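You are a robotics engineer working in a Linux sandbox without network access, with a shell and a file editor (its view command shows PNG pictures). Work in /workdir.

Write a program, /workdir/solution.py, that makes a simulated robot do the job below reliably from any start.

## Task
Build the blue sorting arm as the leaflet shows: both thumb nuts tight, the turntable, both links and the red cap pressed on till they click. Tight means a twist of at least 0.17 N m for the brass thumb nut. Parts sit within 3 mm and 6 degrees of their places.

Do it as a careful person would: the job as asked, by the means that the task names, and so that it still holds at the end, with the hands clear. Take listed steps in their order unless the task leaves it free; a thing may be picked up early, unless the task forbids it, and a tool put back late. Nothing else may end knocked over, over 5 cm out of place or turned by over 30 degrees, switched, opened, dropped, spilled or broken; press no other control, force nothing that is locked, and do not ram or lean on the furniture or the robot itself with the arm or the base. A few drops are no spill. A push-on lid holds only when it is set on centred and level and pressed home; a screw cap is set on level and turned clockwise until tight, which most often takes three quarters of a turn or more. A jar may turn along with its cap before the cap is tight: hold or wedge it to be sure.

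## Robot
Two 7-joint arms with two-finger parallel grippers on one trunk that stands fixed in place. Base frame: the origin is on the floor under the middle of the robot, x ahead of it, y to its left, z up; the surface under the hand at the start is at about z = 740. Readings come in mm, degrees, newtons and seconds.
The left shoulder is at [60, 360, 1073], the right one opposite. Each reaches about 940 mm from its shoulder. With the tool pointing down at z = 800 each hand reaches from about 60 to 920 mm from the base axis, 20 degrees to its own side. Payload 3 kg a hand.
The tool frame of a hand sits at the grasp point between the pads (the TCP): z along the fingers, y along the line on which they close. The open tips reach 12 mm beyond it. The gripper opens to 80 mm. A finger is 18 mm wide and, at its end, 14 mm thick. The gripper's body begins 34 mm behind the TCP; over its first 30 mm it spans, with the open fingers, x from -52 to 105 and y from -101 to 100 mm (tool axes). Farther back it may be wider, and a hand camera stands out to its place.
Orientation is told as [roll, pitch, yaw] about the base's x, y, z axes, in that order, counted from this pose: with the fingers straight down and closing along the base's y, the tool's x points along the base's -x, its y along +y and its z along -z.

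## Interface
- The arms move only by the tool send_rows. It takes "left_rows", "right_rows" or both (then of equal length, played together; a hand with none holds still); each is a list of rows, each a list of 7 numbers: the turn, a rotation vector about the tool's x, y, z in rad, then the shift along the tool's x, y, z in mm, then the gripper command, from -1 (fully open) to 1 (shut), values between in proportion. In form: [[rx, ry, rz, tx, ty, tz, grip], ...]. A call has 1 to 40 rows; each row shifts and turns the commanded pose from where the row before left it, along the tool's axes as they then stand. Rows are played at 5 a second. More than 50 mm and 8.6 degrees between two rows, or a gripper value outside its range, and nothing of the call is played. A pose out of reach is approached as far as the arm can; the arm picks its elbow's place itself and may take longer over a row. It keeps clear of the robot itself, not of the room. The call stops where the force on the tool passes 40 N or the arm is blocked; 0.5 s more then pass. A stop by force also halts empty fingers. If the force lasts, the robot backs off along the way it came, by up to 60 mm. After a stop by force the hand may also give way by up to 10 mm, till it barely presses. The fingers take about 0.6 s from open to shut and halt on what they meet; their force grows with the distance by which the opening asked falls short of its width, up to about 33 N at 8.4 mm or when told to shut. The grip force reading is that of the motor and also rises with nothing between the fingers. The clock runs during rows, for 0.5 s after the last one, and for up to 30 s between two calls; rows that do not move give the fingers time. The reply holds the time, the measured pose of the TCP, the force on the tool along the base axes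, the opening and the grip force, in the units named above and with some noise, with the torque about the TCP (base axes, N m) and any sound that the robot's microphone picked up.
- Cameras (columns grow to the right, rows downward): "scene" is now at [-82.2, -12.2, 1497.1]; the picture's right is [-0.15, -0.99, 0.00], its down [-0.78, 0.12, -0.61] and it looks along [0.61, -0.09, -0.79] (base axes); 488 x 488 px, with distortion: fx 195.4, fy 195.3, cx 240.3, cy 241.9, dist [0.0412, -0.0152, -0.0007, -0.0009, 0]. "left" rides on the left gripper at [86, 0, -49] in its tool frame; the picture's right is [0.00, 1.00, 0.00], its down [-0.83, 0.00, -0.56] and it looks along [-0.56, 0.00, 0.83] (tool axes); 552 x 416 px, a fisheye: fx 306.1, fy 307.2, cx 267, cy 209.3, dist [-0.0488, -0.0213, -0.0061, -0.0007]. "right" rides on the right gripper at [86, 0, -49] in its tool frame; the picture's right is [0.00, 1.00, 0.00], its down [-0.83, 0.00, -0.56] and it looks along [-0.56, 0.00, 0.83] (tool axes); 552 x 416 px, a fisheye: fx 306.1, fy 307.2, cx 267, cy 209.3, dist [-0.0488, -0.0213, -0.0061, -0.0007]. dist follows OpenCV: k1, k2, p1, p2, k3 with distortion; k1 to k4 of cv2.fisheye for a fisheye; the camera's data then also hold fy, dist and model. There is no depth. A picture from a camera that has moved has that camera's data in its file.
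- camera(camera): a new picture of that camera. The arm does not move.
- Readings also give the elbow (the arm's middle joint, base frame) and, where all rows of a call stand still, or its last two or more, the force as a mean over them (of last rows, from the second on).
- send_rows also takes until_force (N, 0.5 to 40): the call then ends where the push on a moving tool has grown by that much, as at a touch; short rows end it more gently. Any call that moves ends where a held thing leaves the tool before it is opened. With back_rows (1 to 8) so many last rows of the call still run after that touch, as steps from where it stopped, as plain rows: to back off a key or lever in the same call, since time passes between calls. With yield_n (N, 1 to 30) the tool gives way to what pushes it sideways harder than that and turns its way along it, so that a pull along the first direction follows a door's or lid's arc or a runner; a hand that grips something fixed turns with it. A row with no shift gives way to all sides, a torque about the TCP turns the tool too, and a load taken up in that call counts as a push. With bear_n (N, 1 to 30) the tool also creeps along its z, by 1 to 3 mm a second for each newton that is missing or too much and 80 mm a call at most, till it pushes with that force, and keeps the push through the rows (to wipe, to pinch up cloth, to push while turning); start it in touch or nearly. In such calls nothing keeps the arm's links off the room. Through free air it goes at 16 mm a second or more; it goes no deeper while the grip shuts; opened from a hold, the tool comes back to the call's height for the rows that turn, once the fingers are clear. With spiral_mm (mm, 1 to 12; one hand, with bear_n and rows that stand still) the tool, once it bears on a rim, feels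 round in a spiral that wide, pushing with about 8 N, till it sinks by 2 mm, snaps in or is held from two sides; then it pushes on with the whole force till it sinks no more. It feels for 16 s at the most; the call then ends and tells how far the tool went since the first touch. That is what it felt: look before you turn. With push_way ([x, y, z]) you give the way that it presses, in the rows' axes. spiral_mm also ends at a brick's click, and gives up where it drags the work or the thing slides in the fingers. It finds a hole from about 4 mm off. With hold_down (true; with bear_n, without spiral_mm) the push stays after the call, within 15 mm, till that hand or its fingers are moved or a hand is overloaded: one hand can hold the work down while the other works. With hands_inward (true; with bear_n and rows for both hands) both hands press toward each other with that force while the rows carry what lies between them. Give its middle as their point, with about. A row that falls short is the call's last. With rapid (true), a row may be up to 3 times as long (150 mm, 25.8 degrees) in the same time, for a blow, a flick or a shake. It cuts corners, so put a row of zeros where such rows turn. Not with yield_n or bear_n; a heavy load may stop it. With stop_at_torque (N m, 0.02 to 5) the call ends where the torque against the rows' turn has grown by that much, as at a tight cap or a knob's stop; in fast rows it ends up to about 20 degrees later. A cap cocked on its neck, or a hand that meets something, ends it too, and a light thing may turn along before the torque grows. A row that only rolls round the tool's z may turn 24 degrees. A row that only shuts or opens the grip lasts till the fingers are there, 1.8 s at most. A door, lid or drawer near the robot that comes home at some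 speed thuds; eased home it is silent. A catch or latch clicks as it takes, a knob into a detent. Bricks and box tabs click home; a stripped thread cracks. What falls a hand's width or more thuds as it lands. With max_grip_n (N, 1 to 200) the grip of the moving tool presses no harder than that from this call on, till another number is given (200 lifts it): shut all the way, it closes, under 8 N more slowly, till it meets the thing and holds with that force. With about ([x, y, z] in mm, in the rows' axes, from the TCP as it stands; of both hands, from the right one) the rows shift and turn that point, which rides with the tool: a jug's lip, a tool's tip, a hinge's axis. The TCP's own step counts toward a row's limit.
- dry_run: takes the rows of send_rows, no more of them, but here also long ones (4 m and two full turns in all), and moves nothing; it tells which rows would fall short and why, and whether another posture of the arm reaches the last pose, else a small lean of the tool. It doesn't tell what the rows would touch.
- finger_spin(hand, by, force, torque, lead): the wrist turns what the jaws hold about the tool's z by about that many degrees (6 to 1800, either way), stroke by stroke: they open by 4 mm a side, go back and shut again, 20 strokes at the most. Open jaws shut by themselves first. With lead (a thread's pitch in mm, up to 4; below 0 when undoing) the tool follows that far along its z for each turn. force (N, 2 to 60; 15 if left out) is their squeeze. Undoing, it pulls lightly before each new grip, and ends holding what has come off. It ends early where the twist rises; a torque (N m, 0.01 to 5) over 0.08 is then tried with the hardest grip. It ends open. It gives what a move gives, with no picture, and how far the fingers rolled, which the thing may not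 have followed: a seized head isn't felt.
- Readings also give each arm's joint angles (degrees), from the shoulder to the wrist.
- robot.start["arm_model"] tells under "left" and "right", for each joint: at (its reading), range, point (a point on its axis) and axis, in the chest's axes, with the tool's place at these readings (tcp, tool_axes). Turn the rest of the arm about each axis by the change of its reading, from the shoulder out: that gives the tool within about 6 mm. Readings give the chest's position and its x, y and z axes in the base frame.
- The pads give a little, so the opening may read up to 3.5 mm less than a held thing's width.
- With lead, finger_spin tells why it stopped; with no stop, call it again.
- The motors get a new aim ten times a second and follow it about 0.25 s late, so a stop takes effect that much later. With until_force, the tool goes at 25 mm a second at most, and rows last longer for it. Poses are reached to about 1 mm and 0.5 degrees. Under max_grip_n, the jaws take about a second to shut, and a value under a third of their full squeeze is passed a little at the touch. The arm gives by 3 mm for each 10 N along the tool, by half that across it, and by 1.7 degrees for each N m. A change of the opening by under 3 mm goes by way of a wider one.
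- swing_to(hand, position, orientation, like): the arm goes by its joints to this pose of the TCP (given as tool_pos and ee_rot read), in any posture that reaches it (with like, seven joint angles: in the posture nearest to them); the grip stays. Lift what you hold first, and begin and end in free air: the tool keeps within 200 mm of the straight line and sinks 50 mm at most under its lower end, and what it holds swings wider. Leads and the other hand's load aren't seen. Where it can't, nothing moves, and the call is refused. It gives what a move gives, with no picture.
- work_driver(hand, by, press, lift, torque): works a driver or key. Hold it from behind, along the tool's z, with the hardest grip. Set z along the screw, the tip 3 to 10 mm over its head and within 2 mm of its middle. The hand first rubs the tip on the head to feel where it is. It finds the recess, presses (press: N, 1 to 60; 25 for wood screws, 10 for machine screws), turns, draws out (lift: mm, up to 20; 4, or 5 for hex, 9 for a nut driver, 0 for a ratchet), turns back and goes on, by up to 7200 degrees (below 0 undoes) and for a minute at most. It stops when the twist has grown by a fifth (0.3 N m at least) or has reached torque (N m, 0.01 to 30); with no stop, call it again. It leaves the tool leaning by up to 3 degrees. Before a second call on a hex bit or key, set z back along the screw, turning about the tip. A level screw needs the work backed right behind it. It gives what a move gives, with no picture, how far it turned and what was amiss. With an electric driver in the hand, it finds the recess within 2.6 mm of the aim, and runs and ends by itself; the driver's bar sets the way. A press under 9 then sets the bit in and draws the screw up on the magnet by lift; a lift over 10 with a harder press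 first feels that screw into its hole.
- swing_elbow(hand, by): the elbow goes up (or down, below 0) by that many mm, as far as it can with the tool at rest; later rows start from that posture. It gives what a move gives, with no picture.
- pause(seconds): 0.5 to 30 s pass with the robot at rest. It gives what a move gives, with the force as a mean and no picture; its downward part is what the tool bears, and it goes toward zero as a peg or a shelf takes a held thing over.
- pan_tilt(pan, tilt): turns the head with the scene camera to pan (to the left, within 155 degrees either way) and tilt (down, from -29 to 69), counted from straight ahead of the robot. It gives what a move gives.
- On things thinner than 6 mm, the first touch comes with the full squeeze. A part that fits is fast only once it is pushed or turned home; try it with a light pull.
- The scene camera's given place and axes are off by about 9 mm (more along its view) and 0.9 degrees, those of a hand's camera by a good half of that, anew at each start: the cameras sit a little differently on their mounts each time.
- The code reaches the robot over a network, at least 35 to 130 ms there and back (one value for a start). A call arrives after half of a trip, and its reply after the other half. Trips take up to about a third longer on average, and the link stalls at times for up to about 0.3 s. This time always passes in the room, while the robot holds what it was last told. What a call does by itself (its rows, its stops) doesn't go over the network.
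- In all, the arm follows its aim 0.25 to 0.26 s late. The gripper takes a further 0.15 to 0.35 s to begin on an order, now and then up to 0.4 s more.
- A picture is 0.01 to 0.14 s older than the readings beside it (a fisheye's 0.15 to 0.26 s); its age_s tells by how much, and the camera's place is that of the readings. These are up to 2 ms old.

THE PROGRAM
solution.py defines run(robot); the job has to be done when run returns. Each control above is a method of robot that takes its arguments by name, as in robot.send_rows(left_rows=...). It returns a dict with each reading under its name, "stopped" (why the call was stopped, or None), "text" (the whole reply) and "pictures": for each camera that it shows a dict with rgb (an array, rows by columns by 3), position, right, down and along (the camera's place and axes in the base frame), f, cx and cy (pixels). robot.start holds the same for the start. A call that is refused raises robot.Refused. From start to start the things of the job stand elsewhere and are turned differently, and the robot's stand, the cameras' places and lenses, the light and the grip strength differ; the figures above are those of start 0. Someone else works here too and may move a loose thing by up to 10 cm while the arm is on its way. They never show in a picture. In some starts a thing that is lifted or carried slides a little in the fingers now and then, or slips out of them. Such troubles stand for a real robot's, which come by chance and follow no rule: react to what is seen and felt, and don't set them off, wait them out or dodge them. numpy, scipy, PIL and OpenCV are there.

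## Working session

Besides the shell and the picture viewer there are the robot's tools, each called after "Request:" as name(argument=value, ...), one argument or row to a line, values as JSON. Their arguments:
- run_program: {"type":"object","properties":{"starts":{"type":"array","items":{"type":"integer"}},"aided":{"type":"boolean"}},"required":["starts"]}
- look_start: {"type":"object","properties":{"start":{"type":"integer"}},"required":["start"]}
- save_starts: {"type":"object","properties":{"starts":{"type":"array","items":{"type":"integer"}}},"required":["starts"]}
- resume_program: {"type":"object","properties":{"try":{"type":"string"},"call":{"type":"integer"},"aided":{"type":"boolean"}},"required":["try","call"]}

Start 0 reads:
clock: 0.0
left_tool_pos: [408.9, 35.5, 1061.1]
left_ee_rot: [0.0, 0.0, 0.0]
left_force: [-0.2, 0.2, -0.1]
left_ft_torque: [0.0, -0.04, 0.0]
left_opening: 79.7
left_finger_force: 0.1
left_joint angles: [34.9, -11.5, 7.7, 133.0, 1.8, 58.4, 41.5]
left_elbow: [67.1, 340.0, 1402.1]
right_tool_pos: [397.8, -411.1, 1062.2]
right_ee_rot: [0.0, 0.0, 0.0]
right_force: [-0.4, -0.3, 0.0]
right_ft_torque: [-0.01, 0.05, -0.03]
right_opening: 80.0
right_finger_force: 0.0
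right_joint angles: [-7.3, -37.1, -1.3, 154.8, -0.9, 62.3, -7.9]
right_elbow: [-65.6, -348.2, 1375.7]
chest position: [-0.0, -0.0, 1072.9]
chest axes: [[1.0, 0.0004, 0.0], [-0.0004, 1.0, 0.0], [0.0, 0.0, 1.0]]
head pan, tilt: [-8.5, 52.2]
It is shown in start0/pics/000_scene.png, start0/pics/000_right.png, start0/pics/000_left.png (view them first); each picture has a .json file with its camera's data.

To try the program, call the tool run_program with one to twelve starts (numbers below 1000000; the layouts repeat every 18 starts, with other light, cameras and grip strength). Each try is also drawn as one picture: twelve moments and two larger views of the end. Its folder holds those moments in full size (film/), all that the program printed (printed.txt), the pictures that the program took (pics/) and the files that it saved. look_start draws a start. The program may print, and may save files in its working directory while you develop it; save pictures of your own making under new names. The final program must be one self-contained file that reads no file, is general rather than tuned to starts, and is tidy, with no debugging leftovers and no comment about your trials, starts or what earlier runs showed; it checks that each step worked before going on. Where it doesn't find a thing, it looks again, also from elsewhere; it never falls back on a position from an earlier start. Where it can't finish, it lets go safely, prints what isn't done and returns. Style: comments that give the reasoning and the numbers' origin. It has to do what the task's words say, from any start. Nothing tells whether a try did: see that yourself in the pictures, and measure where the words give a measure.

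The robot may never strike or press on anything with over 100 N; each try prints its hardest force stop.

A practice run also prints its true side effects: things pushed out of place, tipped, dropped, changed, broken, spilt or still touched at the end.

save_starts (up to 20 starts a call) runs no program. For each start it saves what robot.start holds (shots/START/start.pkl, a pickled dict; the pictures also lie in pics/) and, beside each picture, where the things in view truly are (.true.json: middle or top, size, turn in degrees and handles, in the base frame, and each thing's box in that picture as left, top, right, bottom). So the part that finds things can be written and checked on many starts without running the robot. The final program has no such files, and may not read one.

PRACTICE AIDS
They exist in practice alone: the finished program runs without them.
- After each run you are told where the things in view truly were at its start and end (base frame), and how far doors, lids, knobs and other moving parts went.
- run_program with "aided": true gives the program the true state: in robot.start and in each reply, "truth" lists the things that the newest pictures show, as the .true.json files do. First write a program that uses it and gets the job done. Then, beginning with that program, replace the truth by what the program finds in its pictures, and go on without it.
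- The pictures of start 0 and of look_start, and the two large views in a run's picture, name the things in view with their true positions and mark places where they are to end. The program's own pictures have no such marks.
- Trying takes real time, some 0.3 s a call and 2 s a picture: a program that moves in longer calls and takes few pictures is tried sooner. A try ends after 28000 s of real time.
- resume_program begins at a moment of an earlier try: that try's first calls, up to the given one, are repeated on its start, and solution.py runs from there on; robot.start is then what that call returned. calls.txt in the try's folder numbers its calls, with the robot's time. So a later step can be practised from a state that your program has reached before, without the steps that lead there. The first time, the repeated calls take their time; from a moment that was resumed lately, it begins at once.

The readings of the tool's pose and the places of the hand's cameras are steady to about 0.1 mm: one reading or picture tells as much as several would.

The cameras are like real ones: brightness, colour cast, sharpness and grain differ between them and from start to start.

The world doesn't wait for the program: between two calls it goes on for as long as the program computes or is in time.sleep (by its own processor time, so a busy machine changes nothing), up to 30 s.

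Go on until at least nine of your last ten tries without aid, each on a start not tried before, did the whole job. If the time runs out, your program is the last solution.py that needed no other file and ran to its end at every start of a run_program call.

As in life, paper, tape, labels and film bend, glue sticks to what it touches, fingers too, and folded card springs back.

```bash
cd /workdir; ls -laR . | head -60; cat start0/pics/*.json; nproc; free -g
```

```text
.:
total 16
drwxr-xr-x  4 agent agent 4096 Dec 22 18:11 .
drwxr-xr-x 22 root  root  4096 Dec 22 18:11 ..
drwxr-xr-x  2 agent agent 4096 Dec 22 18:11 pics
drwxr-xr-x  3 agent agent 4096 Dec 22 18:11 start0

./pics:
total 8
drwxr-xr-x 2 agent agent 4096 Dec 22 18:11 .
drwxr-xr-x 4 agent agent 4096 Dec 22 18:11 ..

./start0:
total 12
drwxr-xr-x 3 agent agent 4096 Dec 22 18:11 .
drwxr-xr-x 4 agent agent 4096 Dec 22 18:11 ..
drwxr-xr-x 2 agent agent 4096 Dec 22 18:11 pics

./start0/pics:
total 896
drwxr-xr-x 2 agent agent   4096 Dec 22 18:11 .
drwxr-xr-x 3 agent agent   4096 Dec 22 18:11 ..
-rw-r--r-- 1 agent agent    272 Jan  1  1970 000_left.json
-rw-r--r-- 1 agent agent 303877 Jan  1  1970 000_left.png
-rw-r--r-- 1 agent agent    272 Jan  1  1970 000_right.json
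-rw-r--r-- 1 agent agent 292825 Jan  1  1970 000_right.png
-rw-r--r-- 1 agent agent    277 Jan  1  1970 000_scene.json
-rw-r--r-- 1 agent agent 292419 Jan  1  1970 000_scene.png
{"position": [323.3, 35.0, 1111.1], "right": [-0.001, 1.0, -0.0009], "down": [0.8268, 0.0013, 0.5625], "along": [0.5625, -0.0001, -0.8268], "f": 306.1, "cx": 267.0, "cy": 209.3, "fy": 307.2, "dist": [-0.0488, -0.0213, -0.0061, -0.0007], "model": "fisheye", "age_s": 0.206}{"position": [312.1, -410.3, 1111.1], "right": [-0.0008, 1.0, -0.0006], "down": [0.8271, 0.001, 0.562], "along": [0.562, -0.0001, -0.8271], "f": 306.1, "cx": 267.0, "cy": 209.3, "fy": 307.2, "dist": [-0.0488, -0.0213, -0.0061, -0.0007], "model": "fisheye", "age_s": 0.239}{"position": [-82.2, -12.2, 1497.1], "right": [-0.1468, -0.9892, 0.0], "down": [-0.7819, 0.1161, -0.6125], "along": [0.6058, -0.0899, -0.7905], "f": 195.4, "cx": 240.3, "cy": 241.9, "fy": 195.3, "dist": [0.0412, -0.0152, -0.0007, -0.0009, 0], "model": "radial", "age_s": 0.038}2
               total        used        free      shared  buff/cache   available
Mem:               3           0           3           0           0           3
Swap:              0           0           0
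```

View /workdir/start0/pics/000_scene.png

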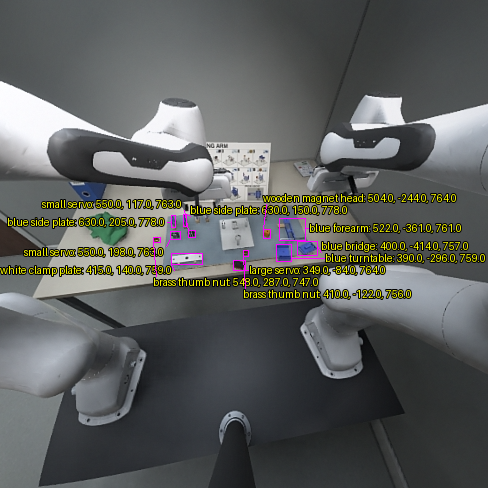

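View /workdir/start0/pics/000_right.png

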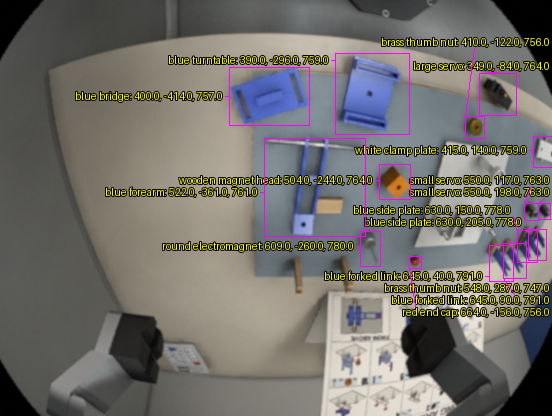

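View /workdir/start0/pics/000_left.png

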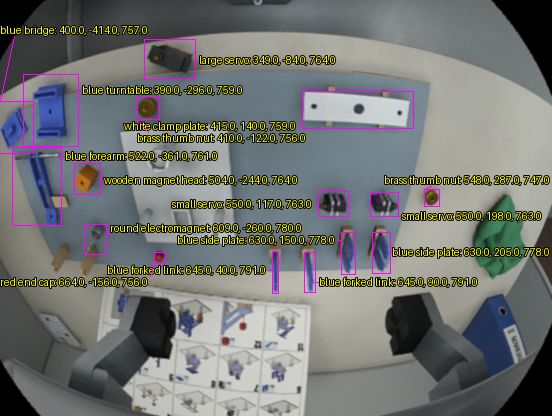

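Request:
save_starts(
  starts=[0,1,2,3,4,5,6,7,8,9,10,11,12,13,14,15,16,17],
)

```text
shots/0: start.pkl, pics/000_scene.true.json, pics/000_right.true.json, pics/000_left.true.json
shots/1: start.pkl, pics/000_scene.true.json, pics/000_right.true.json, pics/000_left.true.json
shots/2: start.pkl, pics/000_scene.true.json, pics/000_right.true.json, pics/000_left.true.json
shots/3: start.pkl, pics/000_scene.true.json, pics/000_right.true.json, pics/000_left.true.json
shots/4: start.pkl, pics/000_scene.true.json, pics/000_right.true.json, pics/000_left.true.json
shots/5: start.pkl, pics/000_scene.true.json, pics/000_right.true.json, pics/000_left.true.json
shots/6: start.pkl, pics/000_scene.true.json, pics/000_right.true.json, pics/000_left.true.json
shots/7: start.pkl, pics/000_scene.true.json, pics/000_right.true.json, pics/000_left.true.json
shots/8: start.pkl, pics/000_scene.true.json, pics/000_right.true.json, pics/000_left.true.json
shots/9: start.pkl, pics/000_scene.true.json, pics/000_right.true.json, pics/000_left.true.json
shots/10: start.pkl, pics/000_scene.true.json, pics/000_right.true.json, pics/000_left.true.json
shots/11: start.pkl, pics/000_scene.true.json, pics/000_right.true.json, pics/000_left.true.json
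shots/12: start.pkl, pics/000_scene.true.json, pics/000_right.true.json, pics/000_left.true.json
shots/13: start.pkl, pics/000_scene.true.json, pics/000_right.true.json, pics/000_left.true.json
shots/14: start.pkl, pics/000_scene.true.json, pics/000_right.true.json, pics/000_left.true.json
shots/15: start.pkl, pics/000_scene.true.json, pics/000_right.true.json, pics/000_left.true.json
shots/16: start.pkl, pics/000_scene.true.json, pics/000_right.true.json, pics/000_left.true.json
shots/17: start.pkl, pics/000_scene.true.json, pics/000_right.true.json, pics/000_left.true.json
```

Request:
look_start(
  start=1,
)

```text
clock: 0.0
left_tool_pos: [595.2, 122.0, 1002.0]
left_ee_rot: [0.0, 0.0, 0.0]
left_force: [0.3, -0.1, 1.0]
left_ft_torque: [0.04, 0.02, -0.03]
left_opening: 80.0
left_finger_force: 0.0
left_joint angles: [19.2, 10.6, 5.0, 115.5, -1.1, 53.9, 24.8]
left_elbow: [188.1, 309.7, 1367.8]
right_tool_pos: [489.3, -398.8, 1021.4]
right_ee_rot: [0.0, 0.0, 0.0]
right_force: [-0.6, 0.7, -0.2]
right_ft_torque: [0.01, -0.01, 0.02]
right_opening: 79.8
right_finger_force: 0.0
right_joint angles: [-5.9, -16.5, 0.7, 144.5, 0.2, 52.0, -5.4]
right_elbow: [48.6, -357.8, 1398.7]
chest position: [0.1, 0.1, 1072.9]
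chest axes: [[1.0, 0.0004, 0.0], [-0.0004, 1.0, 0.0], [0.0, 0.0, 1.0]]
head pan, tilt: [-7.4, 54.5]
pictures: runs/002_start1/pics/000_scene.png, runs/002_start1/pics/000_right.png, runs/002_start1/pics/000_left.png
```

```bash
cd /workdir; ls -R shots/0 runs; cat shots/0/pics/*.true.json; python3 -c "
import pickle
s=pickle.load(open('shots/0/start.pkl','rb'))
for k,v in s.items():
    if k=='pictures':
        for c,p in v.items(): print(c,{a:(b if a!='rgb' else b.shape) for a,b in p.items()})
    else: print(k,v)
"; python3 -V; python3 -c "import cv2,scipy,numpy;print(cv2.__version__,scipy.__version__,numpy.__version__)"; pip list 2>/dev/null
```

```text
runs:
002_start1

runs/002_start1:
pics

runs/002_start1/pics:
000_left.json
000_left.png
000_right.json
000_right.png
000_scene.json
000_scene.png

shots/0:
pics
start.pkl

shots/0/pics:
000_left.json
000_left.png
000_left.true.json
000_right.json
000_right.png
000_right.true.json
000_scene.json
000_scene.png
000_scene.true.json
{"time_s": 0.0, "things": [{"name": "large servo", "centre": [349.0, -84.0, 764.0], "size": [20.0, 54.0, 48.0], "yaw": -28.0, "tilt": 0, "foot_top_z": [740.0, 787.0], "box": [144, 39, 195, 79]}, {"name": "white clamp plate", "centre": [415.0, 140.0, 759.0], "size": [136.0, 36.0, 5.0], "yaw": -90.0, "tilt": 0, "foot_top_z": [757.0, 762.0], "box": [302, 91, 413, 128]}, {"name": "blue side plate", "centre": [630.0, 205.0, 778.0], "size": [5.0, 48.0, 58.0], "yaw": -90.0, "tilt": 0, "foot_top_z": [749.0, 807.0], "box": [372, 232, 390, 273]}, {"name": "small servo", "centre": [550.0, 198.0, 763.0], "size": [23.0, 29.0, 38.0], "yaw": -180.0, "tilt": 90, "foot_top_z": [749.0, 778.0], "box": [370, 192, 398, 216]}, {"name": "blue side plate", "centre": [630.0, 150.0, 778.0], "size": [5.0, 48.0, 58.0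], "yaw": -90.0, "tilt": 0, "foot_top_z": [749.0, 807.0], "box": [341, 232, 355, 274]}, {"name": "small servo", "centre": [550.0, 117.0, 763.0], "size": [23.0, 29.0, 38.0], "yaw": 0.0, "tilt": 90, "foot_top_z": [749.0, 778.0], "box": [318, 191, 348, 216]}, {"name": "blue bridge", "centre": [400.0, -414.0, 757.0], "size": [79.0, 48.0, 17.0], "yaw": 109.0, "tilt": 0, "foot_top_z": [749.0, 766.0], "box": [-4, 101, 33, 153]}, {"name": "round electromagnet", "centre": [609.0, -260.0, 780.0], "size": [20.0, 20.0, 63.0], "yaw": -106.0, "tilt": 0, "foot_top_z": [749.0, 812.0], "box": [84, 224, 106, 254]}, {"name": "wooden magnet head", "centre": [504.0, -244.0, 764.0], "size": [26.0, 26.0, 30.0], "yaw": -39.0, "tilt": 0, "foot_top_z": [749.0, 779.0], "box": [74, 163, 100, 194]}, {"name": "blue forearm", "centre": [522.0, -361.0, 761.0], "size": [124.0, 132.0, 58.0], "yaw": 87.0, "tilt": 25, "foot_top_z": [707.0, 815.0], "box": [12, 147, 61, 225]}, {"name": "brass thumb nut", "centre": [548.0, 287.0, 747.0], "size": [25.0, 25.0, 14.0], "yaw": 15.0, "tilt": 0, "foot_top_z": [740.0, 754.0], "box": [424, 189, 439, 206]}, {"name": "brass thumb nut", "centre": [410.0, -122.0, 756.0], "size": [25.0, 25.0, 14.0], "yaw": 180.0, "tilt": 0, "foot_top_z": [749.0, 763.0], "box": [137, 96, 159, 119]}, {"name": "blue turntable", "centre": [390.0, -296.0, 759.0], "size": [84.0, 56.0, 20.0], "yaw": -8.0, "tilt": 0, "foot_top_z": [749.0, 769.0], "box": [23, 74, 78, 146]}, {"name": "blue forked link", "centre": [645.0, 90.0, 791.0], "size": [18.0, 84.0, 6.0], "yaw": -180.0, "tilt": 90, "foot_top_z": [749.0, 833.0], "box": [304, 252, 315, 292]}, {"name": "blue forked link", "centre": [645.0, 40.0, 791.0], "size": [18.0, 84.0, 6.0], "yaw": 0.0, "tilt": 90, "foot_top_z": [749.0, 833.0], "box": [272,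 251, 278, 293]}, {"name": "red end cap", "centre": [664.0, -156.0, 756.0], "size": [16.0, 16.0, 14.0], "yaw": 36.0, "tilt": 0, "foot_top_z": [749.0, 763.0], "box": [154, 252, 165, 263]}]}{"time_s": 0.0, "things": [{"name": "large servo", "centre": [349.0, -84.0, 764.0], "size": [20.0, 54.0, 48.0], "yaw": -28.0, "tilt": 0, "foot_top_z": [740.0, 787.0], "box": [479, 73, 516, 115]}, {"name": "white clamp plate", "centre": [415.0, 140.0, 759.0], "size": [136.0, 36.0, 5.0], "yaw": -90.0, "tilt": 0, "foot_top_z": [757.0, 762.0], "box": [533, 136, 565, 167]}, {"name": "blue side plate", "centre": [630.0, 205.0, 778.0], "size": [5.0, 48.0, 58.0], "yaw": -90.0, "tilt": 0, "foot_top_z": [749.0, 807.0], "box": [528, 229, 546, 260]}, {"name": "small servo", "centre": [550.0, 198.0, 763.0], "size": [23.0, 29.0, 38.0], "yaw": -180.0, "tilt": 90, "foot_top_z": [749.0, 778.0], "box": [538, 203, 550, 219]}, {"name": "blue side plate", "centre": [630.0, 150.0, 778.0], "size": [5.0, 48.0, 58.0], "yaw": -90.0, "tilt": 0, "foot_top_z": [749.0, 807.0], "box": [517, 230, 537, 262]}, {"name": "small servo", "centre": [550.0, 117.0, 763.0], "size": [23.0, 29.0, 38.0], "yaw": 0.0, "tilt": 90, "foot_top_z": [749.0, 778.0], "box": [524, 203, 538, 220]}, {"name": "blue bridge", "centre": [400.0, -414.0, 757.0], "size": [79.0, 48.0, 17.0], "yaw": 109.0, "tilt": 0, "foot_top_z": [749.0, 766.0], "box": [229, 67, 309, 125]}, {"name": "round electromagnet", "centre": [609.0, -260.0, 780.0], "size": [20.0, 20.0, 63.0], "yaw": -106.0, "tilt": 0, "foot_top_z": [749.0, 812.0], "box": [360, 231, 380, 266]}, {"name": "wooden magnet head", "centre": [504.0, -244.0, 764.0], "size": [26.0, 26.0, 30.0], "yaw": -39.0, "tilt": 0, "foot_top_z": [749.0, 779.0], "box": [379, 164, 410, 199]}, {"name": "blue forearm", "centre":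 [522.0, -361.0, 761.0], "size": [124.0, 132.0, 58.0], "yaw": 87.0, "tilt": 25, "foot_top_z": [707.0, 815.0], "box": [264, 138, 365, 236]}, {"name": "brass thumb nut", "centre": [548.0, 287.0, 747.0], "size": [25.0, 25.0, 14.0], "yaw": 15.0, "tilt": 0, "foot_top_z": [740.0, 754.0], "box": [553, 201, 559, 213]}, {"name": "brass thumb nut", "centre": [410.0, -122.0, 756.0], "size": [25.0, 25.0, 14.0], "yaw": 180.0, "tilt": 0, "foot_top_z": [749.0, 763.0], "box": [465, 116, 484, 138]}, {"name": "blue turntable", "centre": [390.0, -296.0, 759.0], "size": [84.0, 56.0, 20.0], "yaw": -8.0, "tilt": 0, "foot_top_z": [749.0, 769.0], "box": [335, 53, 409, 134]}, {"name": "blue forked link", "centre": [645.0, 90.0, 791.0], "size": [18.0, 84.0, 6.0], "yaw": -180.0, "tilt": 90, "foot_top_z": [749.0, 833.0], "box": [503, 243, 526, 278]}, {"name": "blue forked link", "centre": [645.0, 40.0, 791.0], "size": [18.0, 84.0, 6.0], "yaw": 0.0, "tilt": 90, "foot_top_z": [749.0, 833.0], "box": [489, 245, 513, 281]}, {"name": "red end cap", "centre": [664.0, -156.0, 756.0], "size": [16.0, 16.0, 14.0], "yaw": 36.0, "tilt": 0, "foot_top_z": [749.0, 763.0], "box": [409, 256, 421, 268]}]}{"time_s": 0.0, "things": [{"name": "large servo", "centre": [349.0, -84.0, 764.0], "size": [20.0, 54.0, 48.0], "yaw": -28.0, "tilt": 0, "foot_top_z": [740.0, 787.0], "box": [233, 260, 245, 270]}, {"name": "white clamp plate", "centre": [415.0, 140.0, 759.0], "size": [136.0, 36.0, 5.0], "yaw": -90.0, "tilt": 0, "foot_top_z": [757.0, 762.0], "box": [171, 253, 202, 264]}, {"name": "blue side plate", "centre": [630.0, 205.0, 778.0], "size": [5.0, 48.0, 58.0], "yaw": -90.0, "tilt": 0, "foot_top_z": [749.0, 807.0], "box": [171, 215, 175, 227]}, {"name": "small servo", "centre": [550.0, 198.0, 763.0], "size": [23.0, 29.0,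 38.0], "yaw": -180.0, "tilt": 90, "foot_top_z": [749.0, 778.0], "box": [170, 231, 180, 239]}, {"name": "blue side plate", "centre": [630.0, 150.0, 778.0], "size": [5.0, 48.0, 58.0], "yaw": -90.0, "tilt": 0, "foot_top_z": [749.0, 807.0], "box": [183, 214, 186, 226]}, {"name": "small servo", "centre": [550.0, 117.0, 763.0], "size": [23.0, 29.0, 38.0], "yaw": 0.0, "tilt": 90, "foot_top_z": [749.0, 778.0], "box": [188, 230, 195, 237]}, {"name": "blue bridge", "centre": [400.0, -414.0, 757.0], "size": [79.0, 48.0, 17.0], "yaw": 109.0, "tilt": 0, "foot_top_z": [749.0, 766.0], "box": [297, 241, 317, 255]}, {"name": "round electromagnet", "centre": [609.0, -260.0, 780.0], "size": [20.0, 20.0, 63.0], "yaw": -106.0, "tilt": 0, "foot_top_z": [749.0, 812.0]}, {"name": "wooden magnet head", "centre": [504.0, -244.0, 764.0], "size": [26.0, 26.0, 30.0], "yaw": -39.0, "tilt": 0, "foot_top_z": [749.0, 779.0], "box": [263, 229, 270, 238]}, {"name": "blue forearm", "centre": [522.0, -361.0, 761.0], "size": [124.0, 132.0, 58.0], "yaw": 87.0, "tilt": 25, "foot_top_z": [707.0, 815.0], "box": [279, 218, 305, 240]}, {"name": "brass thumb nut", "centre": [548.0, 287.0, 747.0], "size": [25.0, 25.0, 14.0], "yaw": 15.0, "tilt": 0, "foot_top_z": [740.0, 754.0], "box": [153, 237, 160, 242]}, {"name": "brass thumb nut", "centre": [410.0, -122.0, 756.0], "size": [25.0, 25.0, 14.0], "yaw": 180.0, "tilt": 0, "foot_top_z": [749.0, 763.0], "box": [243, 250, 248, 256]}, {"name": "blue turntable", "centre": [390.0, -296.0, 759.0], "size": [84.0, 56.0, 20.0], "yaw": -8.0, "tilt": 0, "foot_top_z": [749.0, 769.0], "box": [276, 244, 291, 261]}, {"name": "blue forked link", "centre": [645.0, 90.0, 791.0], "size": [18.0, 84.0, 6.0], "yaw": -180.0, "tilt": 90, "foot_top_z": [749.0, 833.0]}, {"name": "blue forked link",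 "centre": [645.0, 40.0, 791.0], "size": [18.0, 84.0, 6.0], "yaw": 0.0, "tilt": 90, "foot_top_z": [749.0, 833.0]}, {"name": "red end cap", "centre": [664.0, -156.0, 756.0], "size": [16.0, 16.0, 14.0], "yaw": 36.0, "tilt": 0, "foot_top_z": [749.0, 763.0]}]}stopped None
text clock: 0.0
left_tool_pos: [408.9, 35.5, 1061.1]
left_ee_rot: [0.0, 0.0, 0.0]
left_force: [-0.2, 0.2, -0.1]
left_ft_torque: [0.0, -0.04, 0.0]
left_opening: 79.7
left_finger_force: 0.1
left_joint angles: [34.9, -11.5, 7.7, 133.0, 1.8, 58.4, 41.5]
left_elbow: [67.1, 340.0, 1402.1]
right_tool_pos: [397.8, -411.1, 1062.2]
right_ee_rot: [0.0, 0.0, 0.0]
right_force: [-0.4, -0.3, 0.0]
right_ft_torque: [-0.01, 0.05, -0.03]
right_opening: 80.0
right_finger_force: 0.0
right_joint angles: [-7.3, -37.1, -1.3, 154.8, -0.9, 62.3, -7.9]
right_elbow: [-65.6, -348.2, 1375.7]
chest position: [-0.0, -0.0, 1072.9]
chest axes: [[1.0, 0.0004, 0.0], [-0.0004, 1.0, 0.0], [0.0, 0.0, 1.0]]
head pan, tilt: [-8.5, 52.2]
clock 0.0
left_tool_pos [408.9, 35.5, 1061.1]
left_ee_rot [0.0, 0.0, 0.0]
left_force [-0.2, 0.2, -0.1]
left_ft_torque [0.0, -0.04, 0.0]
left_opening 79.7
left_finger_force 0.1
left_joint angles [34.9, -11.5, 7.7, 133.0, 1.8, 58.4, 41.5]
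left_elbow [67.1, 340.0, 1402.1]
right_tool_pos [397.8, -411.1, 1062.2]
right_ee_rot [0.0, 0.0, 0.0]
right_force [-0.4, -0.3, 0.0]
right_ft_torque [-0.01, 0.05, -0.03]
right_opening 80.0
right_finger_force 0.0
right_joint angles [-7.3, -37.1, -1.3, 154.8, -0.9, 62.3, -7.9]
right_elbow [-65.6, -348.2, 1375.7]
chest position [-0.0, -0.0, 1072.9]
chest axes [[1.0, 0.0004, 0.0], [-0.0004, 1.0, 0.0], [0.0, 0.0, 1.0]]
head pan, tilt [-8.5, 52.2]
scene {'position': array([ -82.2,  -12.2, 1497.1]), 'right': array([-0.1468, -0.9892,  0.    ]), 'down': array([-0.7819,  0.1161, -0.6125]), 'along': array([ 0.6058, -0.0899, -0.7905]), 'f': 195.4, 'cx': 240.3, 'cy': 241.9, 'fy': 195.3, 'dist': array([ 0.0412, -0.0152, -0.0007, -0.0009,  0.    ]), 'model': 'radial', 'age_s': 0.038, 'rgb': (488, 488, 3)}
right {'position': array([ 312.1, -410.3, 1111.1]), 'right': array([-8.e-04,  1.e+00, -6.e-04]), 'down': array([0.8271, 0.001 , 0.562 ]), 'along': array([ 5.620e-01, -1.000e-04, -8.271e-01]), 'f': 306.1, 'cx': 267.0, 'cy': 209.3, 'fy': 307.2, 'dist': array([-0.0488, -0.0213, -0.0061, -0.0007]), 'model': 'fisheye', 'age_s': 0.239, 'rgb': (416, 552, 3)}
left {'position': array([ 323.3,   35. , 1111.1]), 'right': array([-1.e-03,  1.e+00, -9.e-04]), 'down': array([0.8268, 0.0013, 0.5625]), 'along': array([ 5.625e-01, -1.000e-04, -8.268e-01]), 'f': 306.1, 'cx': 267.0, 'cy': 209.3, 'fy': 307.2, 'dist': array([-0.0488, -0.0213, -0.0061, -0.0007]), 'model': 'fisheye', 'age_s': 0.206, 'rgb': (416, 552, 3)}
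arm_model {'left': {'at': [34.88, -11.52, 7.74, 133.02, 1.81, 58.41, 41.55], 'range': [[-164.0, 164.0], [-99.0, 99.0], [-164.0, 164.0], [6.0, 174.0], [-164.0, 164.0], [-33.0, 179.0], [-209.0, 119.0]], 'point': [[60.0, 360.0, 0.0], [60.0, 360.0, 0.0], [8.2, 396.1, 309.6], [67.6, 341.2, 326.0], [343.1, 93.7, 195.1], [343.1, 93.7, 195.1], [409.0, 35.4, 88.1]], 'axis': [[0.0, 0.0, -1.0], [0.5719, 0.8203, 0.0], [0.1638, -0.1142, -0.9799], [0.675, 0.7374, 0.0269], [-0.6378, 0.5647, 0.5238], [0.6629, 0.7487, 0.0], [0.0, 0.0, 1.0]], 'slides': [False, False, False, False, False, False, False], 'tcp': [409.0, 35.4, -11.9], 'tool_axes': [[-1.0, -0.0004, 0.0], [-0.0004, 1.0, 0.0], [0.0, 0.0, -1.0]]}, 'right': {'at': [-7.3, -37.14, -1.26, 154.83, -0.85, 62.3, -7.93], 'range': [[-164.0, 164.0], [-99.0, 99.0], [-164.0, 164.0], [6.0, 174.0], [-164.0, 164.0], [-33.0, 179.0], [-209.0, 119.0]], 'point': [[60.0, -360.0, 0.0], [60.0, -360.0, 0.0], [-129.2, -335.8, 251.9], [-64.3, -345.9, 301.7], [310.3, -399.2, 196.3], [310.3, -399.2, 196.3], [397.5, -411.3, 89.3]], 'axis': [[0.0, 0.0, 1.0], [0.1271, 0.9919, 0.0], [-0.5989, 0.0767, 0.7972], [0.1444, 0.9894, 0.0133], [0.877, -0.1218, -0.4648], [0.1376, 0.9905, 0.0001], [0.0001, 0.0001, -1.0]], 'slides': [False, False, False, False, False, False, False], 'tcp': [397.5, -411.3, -10.7], 'tool_axes': [[-1.0, -0.0004, -0.0001], [-0.0004, 1.0, 0.0001], [0.0001, 0.0001, -1.0]]}}
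Python 3.13.15
4.12.0 1.16.1 2.3.5
```

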